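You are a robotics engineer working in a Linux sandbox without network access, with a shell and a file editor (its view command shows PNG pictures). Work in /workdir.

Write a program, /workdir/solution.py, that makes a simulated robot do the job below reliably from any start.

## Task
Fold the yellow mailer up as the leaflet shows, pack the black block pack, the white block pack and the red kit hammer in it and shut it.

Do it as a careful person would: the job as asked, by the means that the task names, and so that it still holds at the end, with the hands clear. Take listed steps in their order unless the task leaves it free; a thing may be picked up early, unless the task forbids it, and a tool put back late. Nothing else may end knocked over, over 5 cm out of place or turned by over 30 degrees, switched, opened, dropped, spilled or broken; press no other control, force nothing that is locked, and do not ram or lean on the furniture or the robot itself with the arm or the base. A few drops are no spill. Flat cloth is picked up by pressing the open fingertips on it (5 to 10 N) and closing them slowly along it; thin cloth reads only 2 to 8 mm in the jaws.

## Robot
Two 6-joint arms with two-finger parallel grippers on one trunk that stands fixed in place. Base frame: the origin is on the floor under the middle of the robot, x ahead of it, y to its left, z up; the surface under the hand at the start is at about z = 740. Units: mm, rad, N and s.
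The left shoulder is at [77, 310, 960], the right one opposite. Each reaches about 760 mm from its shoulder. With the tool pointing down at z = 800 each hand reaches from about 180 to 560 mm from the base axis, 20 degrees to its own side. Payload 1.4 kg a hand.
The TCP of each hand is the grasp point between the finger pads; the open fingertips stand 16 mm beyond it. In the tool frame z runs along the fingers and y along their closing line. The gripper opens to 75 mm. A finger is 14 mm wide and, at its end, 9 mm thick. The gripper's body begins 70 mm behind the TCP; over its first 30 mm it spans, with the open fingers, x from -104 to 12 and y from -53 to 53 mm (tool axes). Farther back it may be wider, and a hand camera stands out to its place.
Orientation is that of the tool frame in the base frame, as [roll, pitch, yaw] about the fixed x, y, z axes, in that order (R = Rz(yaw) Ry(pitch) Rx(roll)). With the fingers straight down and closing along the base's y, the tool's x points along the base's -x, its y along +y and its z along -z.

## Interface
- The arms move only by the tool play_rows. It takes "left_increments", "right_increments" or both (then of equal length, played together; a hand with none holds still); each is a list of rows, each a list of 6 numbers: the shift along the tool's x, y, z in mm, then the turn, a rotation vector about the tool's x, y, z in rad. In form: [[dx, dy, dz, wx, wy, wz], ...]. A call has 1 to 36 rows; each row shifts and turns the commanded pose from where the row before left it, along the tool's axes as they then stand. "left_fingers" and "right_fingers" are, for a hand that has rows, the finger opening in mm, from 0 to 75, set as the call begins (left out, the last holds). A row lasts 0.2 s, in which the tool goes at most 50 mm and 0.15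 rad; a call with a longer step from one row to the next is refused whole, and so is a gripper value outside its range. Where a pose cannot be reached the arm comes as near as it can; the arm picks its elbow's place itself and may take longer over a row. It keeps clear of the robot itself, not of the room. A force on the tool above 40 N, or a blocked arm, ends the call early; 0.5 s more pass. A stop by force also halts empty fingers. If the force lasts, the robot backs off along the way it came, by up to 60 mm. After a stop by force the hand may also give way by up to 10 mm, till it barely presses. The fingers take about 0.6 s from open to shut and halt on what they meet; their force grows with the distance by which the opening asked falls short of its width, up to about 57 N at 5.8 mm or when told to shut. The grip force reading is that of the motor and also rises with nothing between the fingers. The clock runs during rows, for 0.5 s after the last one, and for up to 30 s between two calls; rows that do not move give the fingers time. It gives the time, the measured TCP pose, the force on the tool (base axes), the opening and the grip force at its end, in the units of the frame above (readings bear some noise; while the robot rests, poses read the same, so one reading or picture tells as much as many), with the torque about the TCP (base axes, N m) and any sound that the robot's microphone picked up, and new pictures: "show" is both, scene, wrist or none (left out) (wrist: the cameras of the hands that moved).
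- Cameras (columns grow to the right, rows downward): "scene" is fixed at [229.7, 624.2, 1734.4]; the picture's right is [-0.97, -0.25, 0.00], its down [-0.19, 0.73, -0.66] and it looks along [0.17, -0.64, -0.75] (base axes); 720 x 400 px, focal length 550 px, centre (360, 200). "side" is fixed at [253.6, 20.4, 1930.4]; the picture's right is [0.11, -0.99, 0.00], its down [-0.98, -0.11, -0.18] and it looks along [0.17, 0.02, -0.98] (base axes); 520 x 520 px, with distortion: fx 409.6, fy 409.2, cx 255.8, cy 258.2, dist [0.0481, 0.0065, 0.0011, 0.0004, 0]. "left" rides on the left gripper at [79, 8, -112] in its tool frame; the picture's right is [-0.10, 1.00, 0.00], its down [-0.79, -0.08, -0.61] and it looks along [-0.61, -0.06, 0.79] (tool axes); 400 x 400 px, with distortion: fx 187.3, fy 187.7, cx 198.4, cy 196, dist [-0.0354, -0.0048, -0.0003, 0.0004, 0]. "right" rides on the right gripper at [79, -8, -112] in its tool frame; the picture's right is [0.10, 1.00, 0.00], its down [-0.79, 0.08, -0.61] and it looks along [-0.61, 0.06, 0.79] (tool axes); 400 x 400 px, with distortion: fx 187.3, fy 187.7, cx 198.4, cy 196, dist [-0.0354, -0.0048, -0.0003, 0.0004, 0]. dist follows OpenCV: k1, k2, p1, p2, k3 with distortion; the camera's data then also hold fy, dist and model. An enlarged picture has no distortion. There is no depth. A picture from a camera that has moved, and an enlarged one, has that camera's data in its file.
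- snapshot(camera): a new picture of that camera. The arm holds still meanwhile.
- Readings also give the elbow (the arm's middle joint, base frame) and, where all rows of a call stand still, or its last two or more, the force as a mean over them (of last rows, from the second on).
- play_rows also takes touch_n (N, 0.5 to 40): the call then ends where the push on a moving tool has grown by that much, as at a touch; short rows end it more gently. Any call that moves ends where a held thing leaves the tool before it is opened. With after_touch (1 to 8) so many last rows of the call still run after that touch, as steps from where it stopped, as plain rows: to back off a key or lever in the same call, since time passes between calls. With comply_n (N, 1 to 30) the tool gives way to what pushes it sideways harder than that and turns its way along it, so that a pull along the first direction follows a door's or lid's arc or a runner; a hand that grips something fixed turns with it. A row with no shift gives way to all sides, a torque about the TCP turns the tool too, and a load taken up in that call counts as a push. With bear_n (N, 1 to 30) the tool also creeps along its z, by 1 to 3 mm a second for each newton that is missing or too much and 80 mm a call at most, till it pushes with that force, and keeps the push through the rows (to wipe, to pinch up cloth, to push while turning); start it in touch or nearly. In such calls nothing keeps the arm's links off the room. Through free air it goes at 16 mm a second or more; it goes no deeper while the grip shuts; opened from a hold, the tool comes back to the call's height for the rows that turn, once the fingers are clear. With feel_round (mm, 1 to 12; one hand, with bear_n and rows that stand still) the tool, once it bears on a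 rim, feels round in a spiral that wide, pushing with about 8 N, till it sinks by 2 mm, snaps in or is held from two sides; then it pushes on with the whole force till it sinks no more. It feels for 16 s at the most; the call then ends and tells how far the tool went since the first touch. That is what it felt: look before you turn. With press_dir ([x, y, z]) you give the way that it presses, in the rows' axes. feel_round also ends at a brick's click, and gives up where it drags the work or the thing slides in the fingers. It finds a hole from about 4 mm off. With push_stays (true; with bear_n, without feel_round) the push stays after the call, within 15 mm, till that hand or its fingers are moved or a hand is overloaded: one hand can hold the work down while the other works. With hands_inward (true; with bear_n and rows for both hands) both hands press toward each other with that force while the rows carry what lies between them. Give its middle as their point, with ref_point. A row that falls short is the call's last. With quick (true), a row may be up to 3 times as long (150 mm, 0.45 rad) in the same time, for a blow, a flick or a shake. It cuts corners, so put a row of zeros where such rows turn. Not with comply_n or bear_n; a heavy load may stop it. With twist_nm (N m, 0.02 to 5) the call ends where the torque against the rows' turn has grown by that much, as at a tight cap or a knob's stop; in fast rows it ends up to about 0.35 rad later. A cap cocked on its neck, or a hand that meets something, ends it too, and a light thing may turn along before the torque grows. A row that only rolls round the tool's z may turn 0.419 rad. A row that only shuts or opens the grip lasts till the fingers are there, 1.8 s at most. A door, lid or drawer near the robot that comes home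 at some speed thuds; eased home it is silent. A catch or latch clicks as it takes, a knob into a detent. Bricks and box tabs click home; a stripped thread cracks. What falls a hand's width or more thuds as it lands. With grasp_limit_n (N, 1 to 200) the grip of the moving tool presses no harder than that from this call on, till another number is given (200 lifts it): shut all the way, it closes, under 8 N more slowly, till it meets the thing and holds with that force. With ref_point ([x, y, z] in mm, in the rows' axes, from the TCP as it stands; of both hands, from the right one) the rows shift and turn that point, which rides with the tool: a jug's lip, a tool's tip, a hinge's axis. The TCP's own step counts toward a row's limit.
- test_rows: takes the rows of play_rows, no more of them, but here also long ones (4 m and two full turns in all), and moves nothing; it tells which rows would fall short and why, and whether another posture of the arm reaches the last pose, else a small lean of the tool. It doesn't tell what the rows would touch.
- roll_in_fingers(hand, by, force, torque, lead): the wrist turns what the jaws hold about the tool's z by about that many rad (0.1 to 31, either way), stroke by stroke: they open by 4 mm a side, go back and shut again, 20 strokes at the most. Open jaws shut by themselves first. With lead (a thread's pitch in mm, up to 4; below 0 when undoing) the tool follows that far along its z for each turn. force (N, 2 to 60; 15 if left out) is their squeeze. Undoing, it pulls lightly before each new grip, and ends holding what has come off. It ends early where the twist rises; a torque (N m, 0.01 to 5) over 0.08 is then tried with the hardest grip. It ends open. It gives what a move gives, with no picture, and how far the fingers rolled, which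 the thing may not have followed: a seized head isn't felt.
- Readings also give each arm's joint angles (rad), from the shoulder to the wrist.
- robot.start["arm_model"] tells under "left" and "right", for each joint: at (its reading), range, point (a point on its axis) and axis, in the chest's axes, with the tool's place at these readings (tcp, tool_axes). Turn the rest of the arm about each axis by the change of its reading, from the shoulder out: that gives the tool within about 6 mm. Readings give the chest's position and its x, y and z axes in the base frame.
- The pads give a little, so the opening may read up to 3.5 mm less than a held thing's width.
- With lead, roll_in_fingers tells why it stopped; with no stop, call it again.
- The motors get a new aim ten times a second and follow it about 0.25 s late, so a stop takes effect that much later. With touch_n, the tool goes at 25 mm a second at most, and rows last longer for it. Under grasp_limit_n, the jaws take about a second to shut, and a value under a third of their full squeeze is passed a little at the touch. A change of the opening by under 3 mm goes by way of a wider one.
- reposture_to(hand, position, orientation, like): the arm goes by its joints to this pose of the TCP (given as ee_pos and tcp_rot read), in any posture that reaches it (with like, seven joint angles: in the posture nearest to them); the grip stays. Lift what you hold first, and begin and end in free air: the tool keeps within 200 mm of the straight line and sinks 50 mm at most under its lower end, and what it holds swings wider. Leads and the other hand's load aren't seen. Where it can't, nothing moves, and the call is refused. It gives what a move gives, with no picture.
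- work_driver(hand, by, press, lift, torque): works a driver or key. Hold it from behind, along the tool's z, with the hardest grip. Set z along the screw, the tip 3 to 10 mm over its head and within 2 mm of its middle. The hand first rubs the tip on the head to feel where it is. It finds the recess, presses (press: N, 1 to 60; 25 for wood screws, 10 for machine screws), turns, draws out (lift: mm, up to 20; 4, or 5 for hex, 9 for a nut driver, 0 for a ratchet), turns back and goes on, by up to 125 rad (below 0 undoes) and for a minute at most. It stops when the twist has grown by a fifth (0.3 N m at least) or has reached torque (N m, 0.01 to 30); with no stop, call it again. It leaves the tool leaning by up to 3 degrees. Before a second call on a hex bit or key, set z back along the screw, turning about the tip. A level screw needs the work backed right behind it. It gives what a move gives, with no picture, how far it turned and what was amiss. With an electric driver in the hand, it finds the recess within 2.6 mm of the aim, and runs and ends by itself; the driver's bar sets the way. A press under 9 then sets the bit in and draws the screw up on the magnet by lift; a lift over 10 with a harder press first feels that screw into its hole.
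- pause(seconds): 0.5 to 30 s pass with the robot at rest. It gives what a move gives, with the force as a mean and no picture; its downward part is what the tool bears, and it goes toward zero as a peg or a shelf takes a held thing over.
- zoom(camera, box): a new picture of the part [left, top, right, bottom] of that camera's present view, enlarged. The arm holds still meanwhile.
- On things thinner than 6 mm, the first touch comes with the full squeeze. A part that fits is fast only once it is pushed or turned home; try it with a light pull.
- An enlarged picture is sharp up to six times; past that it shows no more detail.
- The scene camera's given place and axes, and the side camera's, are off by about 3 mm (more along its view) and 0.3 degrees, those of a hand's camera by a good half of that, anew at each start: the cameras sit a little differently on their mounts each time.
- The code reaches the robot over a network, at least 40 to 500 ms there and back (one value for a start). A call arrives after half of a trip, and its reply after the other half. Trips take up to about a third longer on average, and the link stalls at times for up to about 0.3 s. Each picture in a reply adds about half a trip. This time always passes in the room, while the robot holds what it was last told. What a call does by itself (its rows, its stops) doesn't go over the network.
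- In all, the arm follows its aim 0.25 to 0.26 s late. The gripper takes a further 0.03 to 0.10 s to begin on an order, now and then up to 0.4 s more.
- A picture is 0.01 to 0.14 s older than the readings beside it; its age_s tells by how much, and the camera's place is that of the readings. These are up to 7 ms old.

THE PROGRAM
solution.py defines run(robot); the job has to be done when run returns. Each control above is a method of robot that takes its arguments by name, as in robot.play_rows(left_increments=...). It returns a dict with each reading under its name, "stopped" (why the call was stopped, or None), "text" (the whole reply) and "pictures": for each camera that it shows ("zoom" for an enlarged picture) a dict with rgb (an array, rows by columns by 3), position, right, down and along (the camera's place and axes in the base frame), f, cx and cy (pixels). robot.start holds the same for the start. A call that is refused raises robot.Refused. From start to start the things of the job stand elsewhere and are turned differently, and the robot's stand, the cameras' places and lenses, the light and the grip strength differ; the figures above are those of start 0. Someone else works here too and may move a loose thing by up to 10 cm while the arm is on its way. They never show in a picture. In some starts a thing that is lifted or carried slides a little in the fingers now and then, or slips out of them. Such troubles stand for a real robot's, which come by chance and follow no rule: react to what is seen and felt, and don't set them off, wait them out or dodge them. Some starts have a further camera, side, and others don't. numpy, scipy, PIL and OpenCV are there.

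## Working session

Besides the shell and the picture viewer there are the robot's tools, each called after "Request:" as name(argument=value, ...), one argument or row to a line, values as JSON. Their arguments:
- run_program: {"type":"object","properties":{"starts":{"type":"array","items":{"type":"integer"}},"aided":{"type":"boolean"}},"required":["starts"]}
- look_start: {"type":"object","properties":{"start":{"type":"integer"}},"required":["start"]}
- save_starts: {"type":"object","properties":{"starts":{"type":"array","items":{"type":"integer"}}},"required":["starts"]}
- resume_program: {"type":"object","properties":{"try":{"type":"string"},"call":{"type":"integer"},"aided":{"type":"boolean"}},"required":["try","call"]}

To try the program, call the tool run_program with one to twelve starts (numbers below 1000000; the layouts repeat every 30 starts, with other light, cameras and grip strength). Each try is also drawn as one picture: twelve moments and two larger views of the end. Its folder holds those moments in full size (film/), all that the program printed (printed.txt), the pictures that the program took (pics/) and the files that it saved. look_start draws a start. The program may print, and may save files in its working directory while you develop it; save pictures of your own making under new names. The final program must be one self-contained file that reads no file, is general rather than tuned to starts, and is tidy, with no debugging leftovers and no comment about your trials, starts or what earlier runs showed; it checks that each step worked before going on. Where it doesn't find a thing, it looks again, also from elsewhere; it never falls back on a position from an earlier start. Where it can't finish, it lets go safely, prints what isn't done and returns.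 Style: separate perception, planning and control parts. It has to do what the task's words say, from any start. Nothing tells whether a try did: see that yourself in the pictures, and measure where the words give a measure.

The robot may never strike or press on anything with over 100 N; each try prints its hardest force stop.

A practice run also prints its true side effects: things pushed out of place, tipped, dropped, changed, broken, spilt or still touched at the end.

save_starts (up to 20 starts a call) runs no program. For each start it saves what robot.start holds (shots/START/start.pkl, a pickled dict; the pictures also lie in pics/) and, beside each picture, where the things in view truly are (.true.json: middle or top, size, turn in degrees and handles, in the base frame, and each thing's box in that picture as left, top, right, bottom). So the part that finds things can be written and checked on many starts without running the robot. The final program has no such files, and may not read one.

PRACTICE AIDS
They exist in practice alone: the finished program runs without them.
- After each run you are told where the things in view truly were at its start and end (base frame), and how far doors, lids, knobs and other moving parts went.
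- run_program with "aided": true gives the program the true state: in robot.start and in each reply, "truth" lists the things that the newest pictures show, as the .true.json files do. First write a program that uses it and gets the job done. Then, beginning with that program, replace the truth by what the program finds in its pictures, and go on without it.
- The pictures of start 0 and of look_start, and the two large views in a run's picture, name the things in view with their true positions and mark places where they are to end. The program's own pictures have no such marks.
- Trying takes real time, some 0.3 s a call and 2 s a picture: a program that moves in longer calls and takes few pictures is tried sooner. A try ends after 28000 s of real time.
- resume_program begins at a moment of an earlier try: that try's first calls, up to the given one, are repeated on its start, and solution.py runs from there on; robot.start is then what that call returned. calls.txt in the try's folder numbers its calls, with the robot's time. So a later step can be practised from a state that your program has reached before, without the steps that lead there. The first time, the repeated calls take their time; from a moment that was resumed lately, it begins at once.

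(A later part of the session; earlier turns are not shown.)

```bash
cd /workdir/dev; cat p3_moves.py
```

```text
# ---------------------------------------------------------------- planning: the moves that fold card

SETTING = 12


def pressing(force, point):
    return wrench((0, 0, -force), point)


def jaws(panel, reach, along, lean, side, camera):
    """Fingertips at `reach` from a crease and `along` it, lying in a plane that stands `lean` degrees off `panel`.

    The fingers point at the crease, slanted by `side` toward its +y; `camera` is the sign of the camera's y."""
    return panel @ frame(rot_y(-lean), (reach, along, 0)) @ frame(rot_z(-side) @ pointing((-1, 0, 0), (0, camera, 0)))


def shifted(pose, shift):
    return frame(origin=shift) @ pose


def backed(pose, distance):
    return pose @ frame(origin=(0, 0, -distance))


def span(angles, name, along, side, camera, lean, press=14, length=None, play=5):
    """Lift a flap off the table: one fingertip pins the card behind the crease, the other takes the flap's edge."""
    crease = crease_frames(angles)[name]
    outward = crease[:3, 0]
    edge = (length or PANELS[name].length) + play
    opening = min(75, edge - 1)
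    start = jaws(crease, edge - opening / 2, along, 88, side, camera)
    heel = apply(crease, (edge - opening - 9 + play / 2, along, 1.6))
    middle = start[:3, 3]
    touch = ("table", *PANELS)

    def turned(degrees):
        return hinge(heel, crease[:3, 1], -degrees) @ start

    up = dict(angles, **{name: lean})
    swing = [Way(turned(a), pressing(press, heel), dict(angles, **{name: a})) for a in np.linspace(4, lean, 12)]
    free = shifted(turned(lean), 5 * (UP - outward))
    return [
        Step("over", [Way(shifted(start, z * UP), angles=angles) for z in (60, 11)], opening, touch=touch),
        Step("press", [Way(start), Way(start, pressing(press, middle))], opening, pace=3, touch=touch),
        Step("close", [Way(start, pressing(press, middle))], 0, 70, grip=15, touch=touch, rows=9),
        Step("span", swing, None, 70, touch=touch),
        Step("open", [Way(turned(lean), pressing(2, heel), up), Way(free)], 75, touch=touch),
        Step("away", [Way(shifted(turned(0.7 * lean), 60 * UP), angles=dict(angles, **{name: set_angle(lean)}))], 75,
             pace=20, touch=touch),
    ]


def seize(angles, name, to, depth, along, side, camera, grips=(200,), length=None, press=0):
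    """Pinch a raised flap with jaws that stand at the angle `to`; as they shut, the flap rises to that angle."""
    crease = crease_frames(dict(angles, **{name: 0}))[name]
    length = length or PANELS[name].length
    rest = angles[name]
    touch = ("table", name, PANELS[name].parent)

    def width(angle):
        return depth * np.tan(np.radians(to - angle)) + CARD

    def pose(angle, offset):
        edge = crease @ frame(origin=(length * cos(angle), 0, length * sin(angle)))
        return jaws(edge @ frame(rot_y(-to), rot_y(-to) @ (0, 0, offset - CARD / 2)), -depth, along, 0, side, camera)

    opening = min(75, max(26, width(rest) + 14))
    start = pose(rest, width(rest) / 2)
    load = pressing(press, apply(crease, (0, along, 0)))
    steps = [Step("over", [Way(backed(start, 60), angles=angles), Way(backed(start, 20))], opening, touch=touch),
             Step("down", [Way(start)], opening, pace=5, touch=touch),
             Step("close", [Way(start, load)], 0, width(rest), grip=12, touch=touch, rows=5)]
    marks = np.linspace(rest, to, len(grips) + 1)
    for grip, low, high in zip(grips, marks, marks[1:]):
        ways = [Way(pose(a, width(a) / 2), load, dict(angles, **{name: a})) for a in np.linspace(low, high, 6)]
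        steps.append(Step("squeeze", ways, 0, width(high), grip=grip, touch=touch))
    return steps


def swing(name, course, reach, along, side, camera, loads, touch=()):
    """Carry a pinched panel through a course of crease angles."""
    ways = [Way(jaws(crease_frames(angles)[name], reach, along, 0, side, camera), load, angles)
            for angles, load in zip(course, loads)]
    return Step("swing", ways, None, 3, touch=(name, *touch))


def let_go(way, name, opening=30, distance=55):
    return [Step("let go", [Way(way.pose, angles=way.angles)], opening, touch=(name,), rows=2),
            Step("away", [Way(backed(way.pose, distance))], opening, pace=15, touch=(name,))]


def course(angles, names, marks, stride=6):
    """Crease angles from mark to mark, in small strides."""
    marks = np.array(marks, float).reshape(len(marks), -1)
    rows = [marks[0]]
    for a, b in zip(marks, marks[1:]):
        rows += list(np.linspace(a, b, int(np.ceil(abs(b - a).max() / stride)) + 1)[1:])
    return [dict(angles, **dict(zip(names, row))) for row in rows]


def holding(angles, kept, names):
    """The moments that hold these creases at their angles."""
    frames = crease_frames(angles)
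    return wrench(moment=sum(-frames[n][:3, 1] * crease_moment(n, angles[n], kept.get(n, 0)) for n in names))


def raise_back_wall(angles, side=26, reach=40, along=-50, to=52, last=-45):
    """Swing the back wall far over by its left ear, so that it springs back to nearly upright."""
    ear = "left back ear"
    marks = [(0, to), (30, 35), (60, 15), (90, 0), (115, -15), (135, 0.7 * last), (148, last)]
    over = course(angles, ("back", ear), marks)
    back = course(angles, ("back", ear), [marks[-1], (120, -22), (92, -8)], 10)[1:]

    def load(state, kept):
        moment = crease_moment("back", state["back"], kept)
        press = np.interp(moment, (0, 270, 400, 440), (1, 2, 6, 9))
        return holding(state, {"back": kept}, ("back",)) + wrench((-0.2 * press, 0, -press), (66.5, 106, 0))

    there, home = (swing(ear, part, reach, along, side, 1, [load(state, kept) for state in part])
                   for part, kept in ((over, 0), (back, 86)))
    there.hold = SETTING
    return seize(angles, ear, to, PANELS[ear].length - reach, along, side, 1) + [there, home]


def raise_front_wall(angles, along, side, camera, to=88, depth=24):
    """Swing the front wall far over, so that it springs back to nearly upright."""
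    over = course(angles, ("front",), [to, 152])
    back = course(angles, ("front",), [152, 88], 10)[1:]
    reach = PANELS["front"].length - depth

    def load(state, kept):
        press = np.interp(crease_moment("front", state["front"], kept), (0, 270, 440), (1, 4, 9))
        return holding(state, {"front": kept}, ("front",)) + pressing(press, (-66.5, -along, 0))

    grips = (20, 32, 200) if to - angles["front"] > 50 else (200,)
    there, home = (swing("front", part, reach, along, side, camera, [load(state, kept) for state in part])
                   for part, kept in ((over, 0), (back, 86)))
    there.hold = SETTING
    return seize(angles, "front", to, depth, along, side, camera, grips) + [there, home]


def stand_up(angles, name, along, side, camera, press, depth=17):
    """Pinch a flap that stands a little off the table and fold it past upright; it ends held at its ease."""
    states = course(angles, (name,), [68, 102]) + course(angles, (name,), [102, 60], 14)[1:]
    foot = apply(crease_frames(angles)[name], (0, along, 0))
    loads = [holding(state, {name: 0 if i < 7 else 50}, (name,)) + pressing(press, foot) for i, state in enumerate(states)]
    return seize(angles, name, 68, depth, along, side, camera, (24, 200), press=press) + [
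        swing(name, states, PANELS[name].length - depth, along, side, camera, loads)]


def pinch(angles, name, reach, along, side, camera, opening=36):
    """Take hold of a panel that stands free."""
    pose = jaws(crease_frames(angles)[name], reach, along, 0, side, camera)
    return [Step("over", [Way(backed(pose, 70), angles=angles), Way(backed(pose, 35))], opening),
            Step("down", [Way(pose)], opening, pace=7, touch=(name,)),
            Step("close", [Way(pose)], 0, 3, grip=200, touch=(name,), rows=6)]


def fingertip_on(panel, reach, along, rotation, middle=0, half=8):
    """The pose in which a fingertip, turned so, touches a panel's underside at this point.

    The tip lies within `half` of `middle` on the closing line: by default it is that of the shut fingers."""
    normal = panel[:3, 2]
    support = abs(normal @ rotation) @ (7, half, 0)
    return frame(rotation, apply(panel, (reach, along, -CARD / 2)) - support * normal - middle * rotation[:, 1])


def leaning(toward, tilt, roll):
    """A hand that leans by `tilt` toward a heading; with no roll its camera is on the upper side."""
    return rot_z(toward) @ rot_y(tilt) @ DOWN @ rot_z(roll)


def push_way(state, name, reach, along, rotation, moments=None, middle=0, half=8):
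    """A fingertip on a panel's underside that puts these moments on creases, as far as its friction lets it."""
    frames = crease_frames(state)
    panel = frames[name]
    pose = fingertip_on(panel, reach, along, rotation, middle, half)
    if not moments:
        return Way(pose, angles=state)
    point = apply(panel, (reach, along, 0))
    normal, slide = moments[name] / reach * panel[:3, 2], np.zeros(3)
    for other, moment in moments.items():
        if other != name:
            lever = np.cross(point - frames[other][:3, 3], frames[other][:3, 1])
            flat = lever - lever @ panel[:3, 2] * panel[:3, 2]
            slide += flat * (moment - lever @ normal) / (flat @ flat + 100)
    slide *= min(1, 0.65 * np.linalg.norm(normal) / (np.linalg.norm(slide) + 1e-9))
    return Way(pose, wrench(normal + slide, point), state)


def between(first, last, share):
    return leaning(*(first + np.subtract(last, first) * np.clip(share, 0, 1)))


def push_round(angles, name, first, last, most, reach, along, hold=0):
    """Push an ear or a wing round with the shut fingers, and ease off as it springs back."""
    kept, rest = (0.654 if hold else 0.557) * most - 7, angles.get(name, 0)
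    along = np.copysign(along, PANELS[name].corners[:, 1].mean())

    def way(angle, kept=None):
        moments = None if kept is None else {name: crease_moment(name, angle, kept)}
        if moments:
            moments[PANELS[name].parent] = 25
        return push_way(dict(angles, **{name: angle}), name, reach, along, between(first, last, angle / most), moments)

    start, end = way(rest - 17).pose, way(kept - 17).pose
    there = Step("push", [way(a, rest) for a in np.linspace(rest, most, 18)], 0, touch=(name,))
    there.hold = hold
    beside = shifted(start, 26 * crease_frames(angles)[name][:3, 0])
    return [Step("over", [Way(backed(beside, 60), angles=angles), Way(backed(beside, 30)), Way(beside), Way(start)], 0), there,
            Step("back", [way(a, kept) for a in np.linspace(most, kept, 6)], 0, touch=(name,)),
            Step("away", [Way(end), Way(backed(end, 70))], 0, pace=15, touch=(name,))]


def lead_lid(angles, side, first, last, reach=40, along=84, lid=47, turned=100):
    """One hand's share in pushing both wings in and leading the lid down by them into the box."""
    name, wings = f"{side} wing", [f"{x} wing" for x in SIDES]
    rest, open_by = angles[name], angles.get("lid", 0)
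    marks = [(*(angles[w] for w in wings), open_by), (turned, turned, open_by), (turned, turned, 34), (93, 93, lid)]
    states = [dict(angles, **dict(zip((*wings, "lid"), row))) for a, b in zip(marks, marks[1:]) for row in np.linspace(a, b, 8)]

    def way(state, pushing=True):
        moments = {name: crease_moment(name, state[name], rest), "lid": crease_moment("lid", state["lid"]) / 2}
        rotation = between(first, last, state["lid"] / lid)
        return push_way(state, name, reach, -SIDES[side] * along, rotation, moments if pushing else None)

    start, end = way(dict(states[0], **{name: rest - 20}), False).pose, way(states[-1], False).pose
    out = shifted(end, (0, SIDES[side] * 18, 0))
    return [Step("over", [Way(backed(start, 50), angles=angles), Way(start)], 0),
            Step("wings", [way(state) for state in states[:8]], 0, touch=(name,)),
            Step("lid", [way(state) for state in states[8:]], 0, touch=(name,)),
            Step("away", [Way(end), Way(out), Way(backed(out, 60))], 0, touch=(name,))]


def roll_wall(angles, side, flat_tilt, tilt, along, low=50):
    """Push a side flap up and over the ears from below, then straddle it and squeeze its tabs into their slots."""
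    s = SIDES[side]
    names = [f"{side} {part}" for part in ("outer", "top", "inner")]
    touch = (*names, f"{side} front ear", f"{side} back ear")

    def way(outer, top, inner, lean, opening, pushing=1.0):
        state = dict(angles, **dict(zip(names, (outer, top, inner))))
        frames = crease_frames(state)
        panel = frames[names[2]]
        rotation = rot_x(-s * lean) @ rot_y(-np.interp(outer, (15, 70), (flat_tilt, tilt))) @ DOWN
        reach = np.interp(outer + top + inner, (30, 70, 200, 270), (55, 52, 52, 45))
        point = apply(panel, (reach, -s * along, 0))
        arms = [np.cross(point - frames[n][:3, 3], (s, 0, 0))[1:] for n in names[::2]]
        moments = -np.interp(outer, (0, 80, 90), (50, 170, 290)), -np.interp(top, (0, 14), (0, 140))
        force = np.r_[0, np.linalg.lstsq(np.array(arms), moments, rcond=0.2)[0]]
        pose = fingertip_on(panel, reach, -s * along, rotation, -s * (opening / 2 + 4), 4)
        return Way(pose, wrench(pushing * force, point), state)

    def stretch(name, first, last, count, **options):
        return Step(name, [way(*row) for row in np.linspace(first, last, count + 1)[1:]], last[4], touch=touch, **options)

    marks = [(20, 5, 4, low, 0, 1), (54, 7, 7, 23, 0, 1), (71, 7, 7, 23, 75, 1), (90, 12, 12, 23, 75, 1),
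             (90, 45, 14, 23, 75, 1), (90, 78, 14, 23, 75, 1), (90, 86, 44, 10, 75, 1),
             (90, 88, 60, 4, 50, 0.6), (90, 90, 74, 0, 27, 0.3), (90, 90, 90, 0, 8, 0)]
    under = way(*marks[0]).pose
    under = shifted(under, (0, 0, 16 - under[2, 3]))
    squeeze = stretch("squeeze", marks[-2], marks[-1], 3, grip=200, rows=9)
    squeeze.fingers = 0
    end = squeeze.ways[-1].pose
    return [
        Step("over", [Way(shifted(under, (0, s * 55, z)), angles=angles) for z in (50, 0)], 0),
        Step("under", [Way(under)], 0, touch=touch),
        *(stretch("roll", a, b, 1 + (a[4] == b[4]) * int(sum(b[:3]) - sum(a[:3])) // 7) for a, b in zip(marks, marks[1:-1])), squeeze,
        Step("let go", [Way(end)], 36, touch=touch, rows=2),
        Step("away", [Way(backed(end, d)) for d in (40, 80)], 36, pace=15, touch=touch)]


def press_on(angles, point, rotation, opening, force, touch=("table", *PANELS)):
    """Set the fingertips down on a point and press."""
    pose = frame(rotation, np.add(point, (0, 0, abs(rotation[2]) @ (7, opening / 2 + 8, 0))))
    return [Step("over", [Way(shifted(pose, z * UP), angles=angles) for z in (60, 12)], opening, touch=touch),
            Step("press", [Way(pose), Way(pose, pressing(force, point))], opening, pace=3, touch=touch)]


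def push_tuck(angles, first, last, along, reach=40):
    """Fold the tuck under with the shut fingers and lead its edge down inside the front wall."""
    lid = angles["lid"]
    states = course(angles, ("lid", "tuck"), [(lid, 0), (lid + 2, 40), (lid + 2, 90), (52, 117), (62, 117), (68, 113)], 5)

    def way(state, pushing=True):
        moments = {"tuck": crease_moment("tuck", state["tuck"]), "lid": crease_moment("lid", state["lid"]) + 40}
        return push_way(state, "tuck", reach, along, between(first, last, state["tuck"] / 117), moments if pushing else None)

    start, end = way(dict(states[0], tuck=-20), False).pose, way(states[-1], False).pose
    return [Step("over", [Way(backed(start, 50), angles=angles), Way(start)], 0),
            Step("fold", [way(state) for state in states[:-4]], 0, touch=("tuck",)),
            Step("enter", [way(state) for state in states[-4:]], 0, touch=("tuck",)),
            Step("away", [Way(end), Way(shifted(end, (-18, 0, 5))), Way(shifted(end, (-28, 0, 70)))], 0, touch=("tuck",))]


def press_lid(angles, rotation, along, reach=112, force=8):
    """Press the lid shut and keep it down until its crease has set."""
    def way(lid, push):
        state = dict(angles, lid=lid, tuck=np.interp(lid, (62, 90), (106, 90)))
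        panel = crease_frames(state)["lid"]
        return Way(fingertip_on(panel, reach, along, rotation), pressing(push, apply(panel, (reach, along, 0))), state)

    start, end = way(angles["lid"] - 8, 0).pose, way(90, 0).pose
    down = Step("shut", [way(lid, 4) for lid in np.linspace(angles["lid"], 90, 8)] + [way(90, force)], 0, pace=6, touch=("lid", "tuck"))
    down.hold = SETTING
    return [Step("over", [Way(shifted(start, 40 * UP), angles=angles), Way(start)], 0), down,
            Step("away", [Way(end), Way(shifted(end, 70 * UP))], 0, pace=6, touch=("lid", "tuck"))]


def steady_lid(angles, rotation, along, reach=18, force=14):
    """Press the box onto the table through the lid, close to its hinge."""
    panel = crease_frames(angles)["lid"]
    pose = fingertip_on(panel, reach, along, rotation)
    load = wrench(force * np.array([-sin(15), 0, -cos(15)]), apply(panel, (reach, along, 0)))
    return [Step("over", [Way(shifted(pose, -d * panel[:3, 2]), angles=angles) for d in (50, 10)], 0, touch=("lid",)),
            Step("press", [Way(pose), Way(pose, load)], 0, pace=3, touch=("lid",))]


def hold_back_ear(angles, side, slant, camera, turned, reach=36, height=38, press=9):
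    """Pinch a folded back ear and bring the back wall upright by it, until the ear's foot bears on the floor."""
    name, s = f"{side} back ear", SIDES[side]
    grip = reach, -s * height, s * (90 - slant), camera
    states = course(angles, ("back", name), [(angles["back"], angles[name]), (92, turned)])
    foot = apply(crease_frames(states[-1])[name], (45, 0, 0))
    loads = [pressing(0, foot)] * len(states) + [pressing(press, foot)]
    return pinch(angles, name, *grip, opening=30) + [swing(name, states + states[-1:], *grip, loads)]


def lean_on_wall(angles, rotation, along, force=18, reach=56):
    def way(back, push):
        state = dict(angles, back=back, lid=min(0, 1.8 * (150 - back)))
        panel = crease_frames(state)["back"]
        load = wrench(push * np.array([-sin(11), 0, -cos(11)]), apply(panel, (reach, along, 0)))
        return Way(fingertip_on(panel, reach, along, rotation), load, state)
    start = way(138, 0).pose
    down = Step("lean", [way(140, 5)] + [way(a, f) for a, f in zip(np.linspace(142, 158, 5), np.linspace(8, force, 5))], 0, pace=4, touch=("back", "lid"))
    return [Step("over", [Way(backed(start, d), angles=dict(angles,back=140)) for d in (60, 12)], 0, touch=("back",)), down,
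            Step("off", [way(150, 8), way(142, 2), Way(start), Way(backed(start, 70))], 0, pace=6, touch=("back", "lid"))]


def right_back_wall(angles, rotation, reach=50, along=94):
    """Nudge the back wall upright from behind, so that its ears stand low enough for the side walls to roll over."""
    def way(back):
        return push_way(dict(angles, back=back), "back", reach, along, rotation)

    start = way(68).pose
    beside = shifted(start, (0, 35, 0))
    return [Step("over", [Way(backed(beside, 30), angles=angles), Way(beside), Way(start)], 0),
            Step("nudge", [way(a) for a in (80, 92, 99, 92)], 0, pace=4, touch=("back", "left back ear")),
            Step("away", [Way(start), Way(beside), Way(backed(beside, 50))], 0, touch=("back",))]
```

```bash
cd /workdir/dev; cat p4_arms.py x_dev.py; cat mk.sh show.sh planx.py
```

```text
# ---------------------------------------------------------------- control

class Trouble(Exception):
    """A step did not go as planned."""


class Arms:
    """Moves the fingertips along true poses in the base frame, allowing for the arms' errors and softness."""

    def __init__(self, robot):
        self.robot = robot
        self.reply = robot.start
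        self.errors = {hand: ArmErrors(hand) for hand in HANDS}
        self.command = {hand: read_tip(self.reply, hand) for hand in HANDS}
        self.load = {hand: NO_LOAD for hand in HANDS}

    def call(self, control, **arguments):
        reply = getattr(self.robot, control)(**arguments)
        if "time" in reply:
            self.reply = reply
        return reply

    def joints(self, hand):
        return read_joints(self.reply, hand)

    def tip(self, hand):
        return self.errors[hand].true_tip(self.joints(hand))

    def width(self, hand):
        return self.reply[hand + "_width"]

    def balls(self, hand):
        return arm_balls(hand, self.joints(hand) + self.errors[hand].values[:6], self.width(hand))

    def aim(self, hand):
        """The true pose that the hand is told to hold, less the lead that makes its load."""
        joints = solve_joints(hand, self.command[hand])[0]
        bend = np.zeros(6)
        for _ in range(3):
            bend = np.degrees(joint_torques(hand, joints - bend + self.errors[hand].values[:6], self.load[hand])
                              / JOINT_STIFFNESS)
        return self.errors[hand].true_tip(joints - bend)

    def rows(self, hand, ways, pace, least):
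        """Commanded poses, one for each row, through ways given in the base frame."""
        pose, load, poses = self.aim(hand), self.load[hand], []
        for way in ways:
            distance, angle = gap(pose, way.pose)
            count = int(np.ceil(max(distance / pace, angle / 6.5, np.linalg.norm(way.load[:3] - load[:3]) / 2, 0.1)))
            for share in np.arange(1, count + 1) / count:
                joints = self.errors[hand].motor_joints(blend(pose, way.pose, share), load + share * (way.load - load))
                poses.append(forward(hand, joints))
            pose, load = way.pose, way.load
        self.load[hand] = load
        return poses + poses[-1:] * (least - len(poses))

    def follow(self, paths, pace=10, least=1, **options):
        """Play ways for one hand or both; raises Trouble where the robot stops."""
        self.send({hand: self.rows(hand, ways, pace, least) for hand, ways in paths.items()}, **options)

    def send(self, poses, **options):
        count = max(map(len, poses.values()))
        for first in range(0, count, 36):
            increments = {}
            for hand, row_poses in poses.items():
                rows = increments[hand + "_increments"] = []
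                for index in range(first, min(first + 36, count)):
                    pose = row_poses[min(index, len(row_poses) - 1)]
                    change = TIP @ inverse(self.command[hand]) @ pose @ inverse(TIP)
                    rows.append([float(x) for x in (*change[:3, 3], *rotvec(change))])
                    self.command[hand] = pose
            stopped = self.call("play_rows", **increments, **options)["stopped"]
            if stopped:
                for hand in poses:
                    self.command[hand], self.load[hand] = read_tip(self.reply, hand), NO_LOAD
                raise Trouble(stopped)

    def play(self, hand, place, step):
        """Carry out a step that is planned in the frame `place`."""
        options = {}
        if step.fingers is not None:
            options[hand + "_fingers"] = float(step.fingers)
        if step.grip:
            options["grasp_limit_n"] = step.grip
        ways = [Way(place @ way.pose, move_wrench(place, way.load)) for way in step.ways]
        self.follow({hand: ways}, step.pace, step.rows, **options)
        if step.hold:
            self.call("pause", seconds=step.hold)

    def glide(self, hand, stations, opening=None):
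        """Go through free air by the joints, past stations given as true poses."""
        joints, poses = solve_joints(hand, self.command[hand])[0], []
        for station in stations:
            target = self.errors[hand].motor_joints(station, NO_LOAD)
            fine = [forward(hand, q) for q in np.linspace(joints, target, 9)]
            strides = np.array([gap(a, b) for a, b in zip(fine, fine[1:])]).max(0) * 8
            count = int(np.ceil(max(strides[0] / 35, strides[1] / 7.5, 0.1)))
            poses += [forward(hand, q) for q in np.linspace(joints, target, count + 1)[1:]]
            joints = target
        self.load[hand] = NO_LOAD
        self.send({hand: poses}, **({} if opening is None else {hand + "_fingers": float(opening)}))
# ---------------------------------------------------------------- dev harness
import pickle,sys,os
sys.path.insert(0,'/workdir/dev')
import geo
np.set_printoptions(precision=1,suppress=True,linewidth=200)
LOG=open('log.txt','w')
def log(*a): print(*a,file=LOG,flush=True)
def aim(az,tilt,roll=0): return rot_z(az)@rot_y(-tilt)@rot_z(roll)@DOWN
def MM(x,y,yaw): return frame(rot_z(yaw),(x,y,740))
def brief(o,n=2): return ' | '.join('%d %s@%s'%x for x in sorted(o)[:n])
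class Dev(Arms):
    def __init__(s,robot):
        super().__init__(robot); s.n=0; s.angles={}; s.truth={t['name']:t for t in robot.start['truth']}
    def save(s,name,quiet=False):
        pickle.dump({k:v for k,v in s.__dict__.items() if k not in('robot','errors')+(('cams',) if quiet else ())}|{'ev':{h:s.errors[h].values for h in HANDS},'reply':dict(s.reply,pictures={})},open(name+'.pkl','wb'))
        if not quiet: print('saved',name,'at call',s.n)
    def load_(s,path):
        d=pickle.load(open('/workdir/runs/'+path+'.pkl','rb'))
        if 'cams' not in d: d['cams']=pickle.load(open('/workdir/runs/040_start0/carried.pkl','rb'))['cams']
        if 'cmd' in d: d['command']=d['cmd']; d['reply']=d['r']
        s.__dict__.update(d)
        for h in HANDS: s.errors[h].values=d['ev'][h]
    def call(s,name,**k):
        s.n+=1; r=super().call(name,**k)
        if 'time' in r:
            for l in r['text'].split('\n'):
                if not l.startswith(('stops so far','time:','left_','right_','chest ','left joints allow','right joints allow')): log('   TEXT',l)
        if 'truth' in r: s.truth={t['name']:t for t in r['truth']}
        if 'time' in r: s.save('a%d'%s.n,True)
        return r
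    def sync(s):
        t=s.truth['yellow mailer']; s.M=MM(*t['centre'][:2],t['yaw']+90)
    def state(s):
        m=s.truth.get('yellow mailer')
        return (str([*m['centre'],m['yaw']+90,m['tilt']]).replace('.0','') if m else '')+' '+' '.join(''.join(w[0] for w in n.split()[2:])+'=%d'%t['now'] for n,t in s.truth.items() if 'now' in t and abs(t['now'])>=1.5 and s.shown(n,t['now']))
    def shown(s,n,v):
        s.last=getattr(s,'last',{}); new=abs(s.last.get(n,0)-v)>=1.5
        if new: s.last[n]=v
        return new
    def note(s,h,name):
        t=(inverse(s.M)@s.tip(h)); g=inverse(s.M)@s.aim(h); q=s.joints(h); tq=np.radians(solve_joints(h,s.command[h])[0]-q)*JOINT_STIFFNESS
        J=np.array([joint_torques(h,q,wrench(e,s.tip(h)[:3,3])) for e in s.M[:3,:3].T]).T; W=1/np.array([.5,.5,.5,.15,.15,.15]); f=np.linalg.lstsq(J*W[:,None],tq*W,rcond=None)[0]
        log(s.n,name,h[0],np.round(t[:3,3]).astype(int),'err',np.round(t[:3,3]-g[:3,3]).astype(int),'%.0fdeg'%gap(t,g)[1],'f',f,'w',s.width(h),'|',s.state())
    def things(s):
        s.seen=getattr(s,'seen',{}); s.seen.update({k:v for k,v in s.truth.items() if 'pack' in k or 'hammer' in k})
        return np.array([(*apply(MM(*t['centre'][:2],t['yaw']),(a*(t['size'][0]/2-8),b*(t['size'][1]/2-8),12)),3) for k,t in s.seen.items() if not k.startswith('goal') for a in np.linspace(-1,1,6) for b in np.linspace(-1,1,4)]).reshape(-1,4)
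    def other(s,h): return np.vstack([s.balls('left' if h=='right' else 'right'),s.things()])
    def do(s,h,steps,go=True,force=False):
        o=margins(h,s.M,s.angles,steps,s.other(h))
        if min(o)[0]<4: log('  plan',brief(o))
        if min(o)[0]<-3 and not force: raise RuntimeError('plan')
        if go: s.goto(h,s.M@steps[0].ways[0].pose,steps[0].fingers)
        for st in steps:
            s.play(h,s.M,st)
            if st.name not in('over','press','open','away'): s.note(h,st.name)
            for w in st.ways: s.angles=w.angles or s.angles
    def fit(s,h,f,seeds,strides,enough=8,oth=None):
        oth=s.other(h) if oth is None else oth; v,b=search(lambda *p:soft_least([m[0] for m in margins(h,s.M,s.angles,f(*p),oth)]),seeds,strides,enough); log('  fit',np.round(v),'%.0f'%b); return f(*v)
    def goto(s,h,T,opening=None):
        a=s.aim(h); best=None; oth=s.other(h)
        for st in [[T]]+[[shifted(a,z*UP),shifted(T,z2*UP),T] for z,z2 in((40,40),(0,80),(80,0),(100,100),(160,160))]+[[shifted(a,60*UP),PARK[h],shifted(T,60*UP),T]]:
            q=[solve_joints(h,x)[0] for x in [a]+st]; m=min(reach_margin(h,x) for x in st)+20
            for qa,qb in zip(q,q[1:]):
                B=arm_balls(h,np.linspace(qa,qb,12),75 if opening is None else opening); m=min(m,card_gap(moved_balls(inverse(s.M),B),[s.angles])[0],plate_gap(B[:,:HAND_COUNT])-10,ball_gap(B,oth)-15)
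            if best is None or m>best[0]+3: best=(m,st)
            if m>15: break
        if best[0]<8: log('  TRANSIT',round(best[0]))
        s.glide(h,best[1],opening); s.resync(h)
    def resync(s,h):
        q=solve_joints(h,s.command[h])[0]; e=gap(s.command[h],read_tip(s.reply,h))
        if e[0]>8 or e[1]>2:
            log('  RESYNC',q-s.joints(h)); T=s.command[h]@inverse(TIP)
            s.call('reposture_to',hand=h,position=T[:3,3].tolist(),orientation=Rotation.from_matrix(T[:3,:3]).as_euler('xyz').tolist(),like=list(s.reply[h+'_joint angles']))
    def park(s,h): s.goto(h,PARK[h])
    def zoom(s,cam,p,size):
        c=s.cams[cam]; q=apply(inverse(geo.camT(c)),apply(s.M,p)); uv=geo.pix(c,q); r=size/2*c['f']/q[2]; H,W=c['rgb'].shape[:2]; rx=r*W/H
        return s.call('zoom',camera=cam,box=[int(max(0,uv[0]-rx)),int(max(0,uv[1]-r)),int(min(W,uv[0]+rx)),int(min(H,uv[1]+r))])['pictures']['zoom']
    def look(s,p=(0,0,50),size=420,cams=('scene','side')):
        for cam in cams: s.zoom(cam,p,size)
    def eye(s,h): s.call('zoom',camera=h,box=[0,0,400,400])
    def carry(s,h,to,pace=10):
        G=inverse(s.M)@s.aim(h); rel=inverse(s.M)@to
        log('  carry reach',[int(reach_margin(h,s.M@blend(np.eye(4),rel,k)@G)) for k in(0,.5,1)])
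        L=move_wrench(inverse(s.M),s.load[h]); s.play(h,s.M,Step('carry',[Way(blend(np.eye(4),rel,k)@G,move_wrench(blend(np.eye(4),rel,k),L)) for k in np.linspace(0,1,8)],pace=pace)); s.M=to; s.note(h,'carry')
    def drag(s,h,xy,f=9,at=(0,0)):
        G=frame(pointing((0,0,-1),s.M[:3,:3].T@(-1,0,0)),(*at,3)); d=s.M[:3,:3].T@np.r_[xy-s.M[:2,3],0]; t=('table',*PANELS)
        s.do(h,[Step('over',[Way(shifted(G,60*UP)),Way(shifted(G,10*UP))],0,touch=t),Step('press',[Way(G),Way(G,pressing(f,G[:3,3]))],0,pace=3,touch=t),
           Step('drag',[Way(shifted(G,k*d),wrench(unit(d)*.33*(f+1)-f*UP,G[:3,3]+k*d)) for k in(0,1)],0,pace=8,touch=t),Step('off',[Way(shifted(G,d),pressing(f/2,G[:3,3]+d)),Way(shifted(G,d)),Way(shifted(G,d+50*UP))],0,touch=t)]); s.sync()
    def hold(s,h,work=(),press=5,to=90,reach=47):
        k=SIGN[h]; o='left' if h=='right' else 'right'
        def f(along,side,cam):
            st=pinch(s.angles,'front',reach,along,side,cam)
            return st+[swing('front',course(s.angles,('front',),[s.angles['front'],to+.01]),reach,along,side,cam,[NO_LOAD]*9)]
        s.do(h,s.fit(h,f,[(-58*k,32*k,-k)],(0,6,0),6)); s.press(h,press)
    def press(s,h,f):
        T=inverse(s.M)@s.aim(h); s.play(h,s.M,Step('press',[Way(T,pressing(f,T[:3,3]))])); s.note(h,'pressed')
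    def real(s):
        for n in PANELS:
            for k,t in s.truth.items():
                if 'now' in t and k.endswith('mailer '+{'front':'front wall','back':'back wall','tuck':'tuck flap'}.get(n,n.replace('outer','outer wall').replace('top','wall top').replace('inner','inner wall').replace('wing','lid wing'))): s.angles[n]=t['now']
        s.sync()
    def ear(s,h,e):
        k=SIGN[h]; f=lambda a0,t0,r0,a1,t1,r1:push_round(s.angles,f'{h} {e} ear',(k*a0,t0,k*r0),(k*a1,t1,k*r1),146 if (h,e)==('left','back') else 138,48,24,SETTING)
        s.do(h,s.fit(h,f,[(100,30,180,90,45,180),(100,5,0,74,30,0),(104,42,90,134,56,90),(116,34,30,174,18,80),(72,46,75,144,56,110)],(16,8,20,16,8,20),6)); s.real()
    def nudge(s):
        s.do('left',s.fit('left',lambda a,t,r:right_back_wall(s.angles,leaning(a,t,r)),[(100,75,95)],(16,8,20),6)); s.real()
    def wing(s,h):
        k=SIGN[h]; f=lambda a0,t0,r0,a1,t1,r1:push_round(s.angles,f'{h} wing',(k*a0,t0,k*r0),(k*a1,t1,k*r1),100,46,75)
        s.do(h,s.fit(h,f,[(90,50,90,130,50,90),(106,19,100,130,25,90)],(16,8,20,16,8,20),6)); s.real()
    def hold_ear(s,h): s.do(h,hold_back_ear(s.angles,h,42,SIGN[h],90))
    def flap(s,h,look=()):
        o='left' if h=='right' else 'right'; k=SIGN[h]
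        st=s.fit(h,lambda a,b,c:roll_wall(s.angles,h,a,b,c),[(0,24,-8)],(0,4,0),3)
        G=inverse(s.M)@s.aim(o); L=move_wrench(inverse(s.M),s.load[o]); up=hinge((0,-k*108,0),(k,0,0),11)
        s.play(o,s.M,Step('tip',[Way(G),Way(up@G)],pace=6)); s.note(o,'tipped')
        s.do(h,st[:2])
        s.play(o,s.M,Step('tip',[Way(G),Way(G,L)],pace=6)); s.note(o,'down')
        for i,x in enumerate(st[2:]):
            s.do(h,[x],go=False,force=True)
            if i in look: s.eye(h)
            if abs((inverse(s.M)@s.tip(h))[2,3]-(inverse(s.M)@s.aim(h))[2,3])>32: s.look(size=300); raise RuntimeError('stuck')
        s.real()
    def both(s,steps):
        for h in HANDS: s.goto(h,s.M@steps[h][0].ways[0].pose,0)
        for pair in zip(*(steps[h] for h in HANDS)):
            s.follow({h:[Way(s.M@w.pose,move_wrench(s.M,w.load)) for w in st.ways] for h,st in zip(HANDS,pair)},pair[0].pace)
            for h in HANDS: s.note(h,pair[0].name)
            for w in pair[0].ways: s.angles=w.angles or s.angles
    def lead(s):
        s.both({h:s.fit(h,lambda a,t,r,a1,t1,r1:lead_lid(s.angles,h,(k*a,t,k*r),(k*a1,t1,k*r1)),[(115,35,90,115,35,90)],(16,8,20,16,8,20),6,()) for h,k in SIGN.items()}); s.real()
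    def tuck(s):
        f=lambda a,t,r,a1,t1,r1:push_tuck(s.angles,(a,t,r),(a1,t1,r1),0)
        w=s.fit('left',f,[(124,19,-90,172,21,-90),(108,23,150,148,53,90),(132,23,90,148,41,100)],(16,8,20,16,8,20),3,())
        s.do('right',s.fit('right',lambda a,t,r:staying(steady_lid(s.angles,leaning(a,t,r),0),w),[(-90,t,r) for t in(10,30) for r in(0,180)],(16,8,20),6,swept('left',s.M,w))[:-1]); s.note('right','steady'); s.real()
        w=s.fit('left',f,[(124,19,-90,172,21,-90),(108,23,150,148,53,90),(132,23,90,148,41,100)],(16,8,20,16,8,20),3)
        s.do('left',w[:2]); s.look(size=300); s.do('left',w[2:3],go=False); s.look(size=300); s.do('left',w[3:],go=False); s.real(); s.unpress('right'); s.park('right'); s.real()
        s.do('left',s.fit('left',lambda a,t,r:press_lid(s.angles,leaning(a,t,r),0),[(130,25,90),(130,25,-90)],(16,8,20),6)); s.note('left','end')
    def unpress(s,h):
        T=inverse(s.M)@s.aim(h); s.play(h,s.M,Step('off',[Way(T),Way(shifted(T,12*UP)),Way(shifted(T,60*UP))]))
    def release(s,h,opening=50,up=55):
        T=inverse(s.M)@s.aim(h)
        s.play(h,s.M,Step('open',[Way(T)],opening,rows=2)); s.play(h,s.M,Step('away',[Way(backed(T,up))],pace=15)); s.note(h,'released')
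PARK={h:frame(aim(0,10),[330,-500 if h=='right' else 250,980]) for h in HANDS}
#!/bin/bash
cd /workdir; cat dev/p[0-9]_*.py dev/x_dev.py - > solution.py
#!/bin/bash
# show.sh [cols] [H] : log and zoom montage of the newest run
r=$(ls -d /workdir/runs/* | tail -1); cut -c1-190 $r/log.txt; cd $r/pics 2>/dev/null || exit; python3 /workdir/dev/mont.py /workdir/pics/m.png ${1:-4} ${2:-300} $(ls *zoom.png | tail -${3:-16})
import glob,os
os.chdir('/tmp')
exec(''.join(open(f).read() for f in sorted(glob.glob('/workdir/dev/p[0-9]_*.py')))+open('/workdir/dev/x_dev.py').read())
import itertools as it
def best(h,Ms,A,f,opts,strides,n=2,other=(),enough=15):
    mg=lambda *p:(lambda st:sum((margins(h,M,A,st,other) for M in Ms),[]))(f(*p))
    sc=lambda *p:soft_least([m[0] for m in mg(*p)])
    top=sorted(((sc(*o),o) for o in opts),reverse=True)[:n]; out=[]
    for _,o in top:
        v,b=search(sc,[o],strides,enough,3); out.append('(%s) %s'%(','.join('%d'%round(x) for x in v),brief(mg(*v))))
    return h[0]+' '+'  ;  '.join(out)
```

```bash
cd /workdir; for r in 057 058 062 063 064; do echo "=== $r"; awk '/^def run\(/,0' runs/${r}_start0/solution.py; done; cat runs/064_start0/log.txt | tail -30
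```

```text
=== 057
def run(robot):
    d=Dev(robot); d.load_('040_start0/carried'); d.sync(); e='left back ear'
    def bw(t=''): log(t,d.reply['time'],{k[14:]:v['now'] for k,v in d.truth.items() if ('back' in k or 'lid' in k) and 'now' in v})
    d.do('left',raise_front_wall(d.angles,-50,35,-1)); d.release('left'); d.real(); d.park('left')
    d.do('right',span(d.angles,e,-35,-15,1,62)); d.real()
    d.do('right',stand_up(d.angles,e,-28,-15,1,0.5,20)); d.release('right'); d.real()
    w=raise_back_wall(d.angles)
    d.do('right',d.fit('right',lambda a,t:staying(press_on(d.angles,(0,-215,2.8),leaning(a,t,0),50,9),w),[(-138,20)],(16,8),6,swept('left',d.M,w))[:-1]); d.real()
    w=raise_back_wall(d.angles); w[-2].hold=0
    d.do('left',w[:-1]); bw('swung'); d.save('swung'); d.unpress('right'); d.note('left','alone')
    st=d.fit('right',lambda a,t,r:lean_on_wall(d.angles,leaning(a,t,r),-45),[(-110,20,r) for r in(0,90,-90,180)],(16,8,20),8)
    d.do('right',st[:1]); bw('over')
    more=swing(e,course(d.angles,('back',e),[(148,-45),(158,-45)],2),40,-50,26,1,[wrench((0,0,-3),(66.5,106,0))]*9)
    log(brief(margins('left',d.M,d.angles,[more],())))
    d.do('right',[Step('lean',st[1].ways[:2],0,pace=4,touch=st[1].touch)],go=False,force=True); bw('touch')
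    d.follow({h:[Way(d.M@x.pose,move_wrench(d.M,x.load)) for x in ways] for h,ways in(('left',more.ways),('right',st[1].ways[2:]))},4); d.note('right','both'); bw('both')
    d.call('pause',seconds=12); d.note('right','held'); d.note('left','held'); bw('held'); d.look(size=300)
    home=w[-1]; d.follow({'left':[Way(d.M@x.pose,move_wrench(d.M,x.load)) for x in more.ways[::-1]+home.ways[:1]],'right':[Way(d.M@x.pose,move_wrench(d.M,x.load)) for x in st[2].ways]},6); d.note('right','off'); bw('off')
    d.angles['back']=140; d.park('right')
    d.do('left',[home],go=False,force=True); d.release('left'); d.real(); bw('released'); d.save('walls')
    d.hold('left',press=1); d.sync(); d.carry('left',MM(400,-240,-10),5); d.press('left',5); d.real(); bw('carried'); d.save('held')
=== 058
def run(robot):
    d=Dev(robot); d.load_('057_start0/held'); d.seen={t['name']:t for t in pickle.load(open('/workdir/runs/005_start0/cal.pkl','rb'))['r']['truth'] if 'pack' in t['name'] or 'hammer' in t['name']}; log(list(d.seen)); d.real()
    for e in('back','front'): d.ear('right',e)
    d.press('left',0); d.release('left'); d.park('left'); d.real()
    d.hold('right',to=88); d.real()
    for e in('front','back'): d.ear('left',e)
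    d.nudge()
    log({k:v for k,v in d.angles.items() if abs(v)>2}); d.save('ears')
    d.flap('left',(4,6,8)); d.park('left'); d.real(); d.look(); d.save('left_flap'); log({k:v for k,v in d.angles.items() if abs(v)>2})
=== 062
def run(robot):
    d=Dev(robot); d.load_('058_start0/ears'); d.last={}; d.real()
    d.flap('left',(4,6,8)); d.park('left'); d.real(); d.look(); d.save('left_flap'); log({k:v for k,v in d.angles.items() if abs(v)>2})
=== 063
def run(robot):
    d=Dev(robot); d.load_('062_start0/a161'); d.last={}; h='left'
    def bw(t=''): log(t,d.reply['time'],{k[14:]:v['now'] for k,v in d.truth.items() if ('back' in k or 'left' in k) and 'now' in v and 'wing' not in k})
    T=inverse(d.M)@d.aim(h); bw()
    for g,f in((6,12),(12,22)):
        d.play(h,d.M,Step('x',[Way(T)],14,rows=2)); d.play(h,d.M,Step('x',[Way(shifted(T,12*UP))],14,rows=2)); d.note(h,'up')
        d.play(h,d.M,Step('x',[Way(shifted(T,12*UP))],0,grip=g,rows=6)); d.note(h,'grip'); bw()
        d.play(h,d.M,Step('x',[Way(shifted(T,12*UP),pressing(f/2,T[:3,3])),Way(shifted(T,-14*UP),pressing(f,T[:3,3]))],pace=4)); d.note(h,'slide'); bw(); d.eye(h)
        d.play(h,d.M,Step('x',[Way(shifted(T,-14*UP),pressing(f,T[:3,3]))],0,grip=200,rows=4)); d.note(h,'hard'); bw()
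        d.play(h,d.M,Step('x',[Way(shifted(T,-14*UP))],rows=2)); d.note(h,'eased'); bw()
    d.play(h,d.M,Step('x',[Way(T)],30,rows=4)); bw('open'); d.eye(h)
=== 064
def run(robot):
    d=Dev(robot); d.load_('063_start0/a176'); d.last={}; h='left'; d.real()
    def bw(t=''): log(t,{k[14:]:v['now'] for k,v in d.truth.items() if ('back' in k or 'left' in k) and 'now' in v and 'wing' not in k},[(k,v) for k,v in d.reply.items() if 'sound' in k or 'hear' in k],[l for l in d.reply['text'].split('\n') if 'click' in l])
    T=inverse(d.M)@d.aim(h); bw(); d.play(h,d.M,Step('x',[Way(backed(T,80))],30)); bw('free'); d.eye(h)
    for u in(0,35):
        P=frame(T[:3,:3],(u,105,75+3.5)); d.play(h,d.M,Step('x',[Way(shifted(P,15*UP))],0,rows=4))
        for f in(8,16,26):
            d.play(h,d.M,Step('x',[Way(P,pressing(f,P[:3,3]))],pace=4)); d.note(h,'rim'); bw()
        d.play(h,d.M,Step('x',[Way(P),Way(shifted(P,15*UP))],pace=4)); bw('off')
    d.save('rim'); d.park('left'); d.look((0,90,40),200); log(d.reply['text'])
182 rim l [-14 110  70] err [-14   5  -8] 4deg f [  0.   -0.  -25.9] w 0.1 | [400, -254, 741, -11, 0] lwt=78 liw=101
 {'left wall top': 78.2, 'left inner wall': 101.1, 'left outer wall': 90.3, 'left front ear': 89.9, 'left back ear': 89.9, 'back wall': 84.0} [] []
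off {'left wall top': 76.3, 'left inner wall': 103.0, 'left outer wall': 89.7, 'left front ear': 89.6, 'left back ear': 89.6} [] []
185 rim l [ -3 134  35] err [-26  18 -40] 8deg f [-0.2  0.1 -1.1] w 0.1 | [400, -254, 741, -11, 0] liw=103 lwt=75
 {'left outer wall': 89.7, 'left inner wall': 103.7, 'left wall top': 75.5, 'left front ear': 89.6, 'left back ear': 89.6, 'back wall': 84.1} [] []
186 rim l [-26 149   4] err [-48  33 -71] 15deg f [-0.8  0.6 -2.9] w 0.1 | [400, -254, 742, -11, 0] 
 {'left front ear': 89.6, 'left outer wall': 89.8, 'left inner wall': 103.9, 'left wall top': 75.3, 'left back ear': 89.6, 'back wall': 84.1} [] []
187 rim l [-30 150   2] err [-53  34 -72] 17deg f [ -2.8   2.1 -13.1] w 0.1 | [400, -254, 741, -11, 0] 
 {'left front ear': 89.6, 'left outer wall': 89.8, 'left inner wall': 104.1, 'left wall top': 75.2, 'left back ear': 89.6, 'back wall': 84.1} [] []
off {'left wall top': 74.4, 'left outer wall': 89.8, 'left inner wall': 104.8, 'left back ear': 89.6, 'left front ear': 89.6} [] []
time: 524.7
left_ee_pos: [333.8, 252.3, 1008.1]
left_tcp_rot: [-3.14, 0.145, -3.107]
left_wrist_force: [1.9, -0.2, 0.8]
left_torque: [0.01, 0.02, 0.01]
left_width: 0.1
left_gripper_force: 44.0
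left_joint angles: [0.159, 0.061, 0.0, 1.637, 1.302, 1.597, 0.19]
left_elbow: [93.0, 293.8, 1225.0]
right_ee_pos: [318.0, -310.1, 803.0]
right_tcp_rot: [-3.135, 0.567, -1.812]
right_wrist_force: [0.1, 0.2, 6.5]
right_torque: [0.11, -0.07, 0.0]
right_width: 2.2
right_gripper_force: 57.1
right_joint angles: [-0.243, 0.201, 0.0, 2.393, 0.543, 1.004, -1.569]
right_elbow: [129.8, -317.5, 1218.9]
left joints allow a turn about the tool's z of: [2.269, -1.92]
chest position: [-0.2, -0.0, 960.0]
chest axes: [[1.0, 0.0, 0.0001], [0.0, 1.0, 0.0], [-0.0001, 0.0, 1.0]]
```

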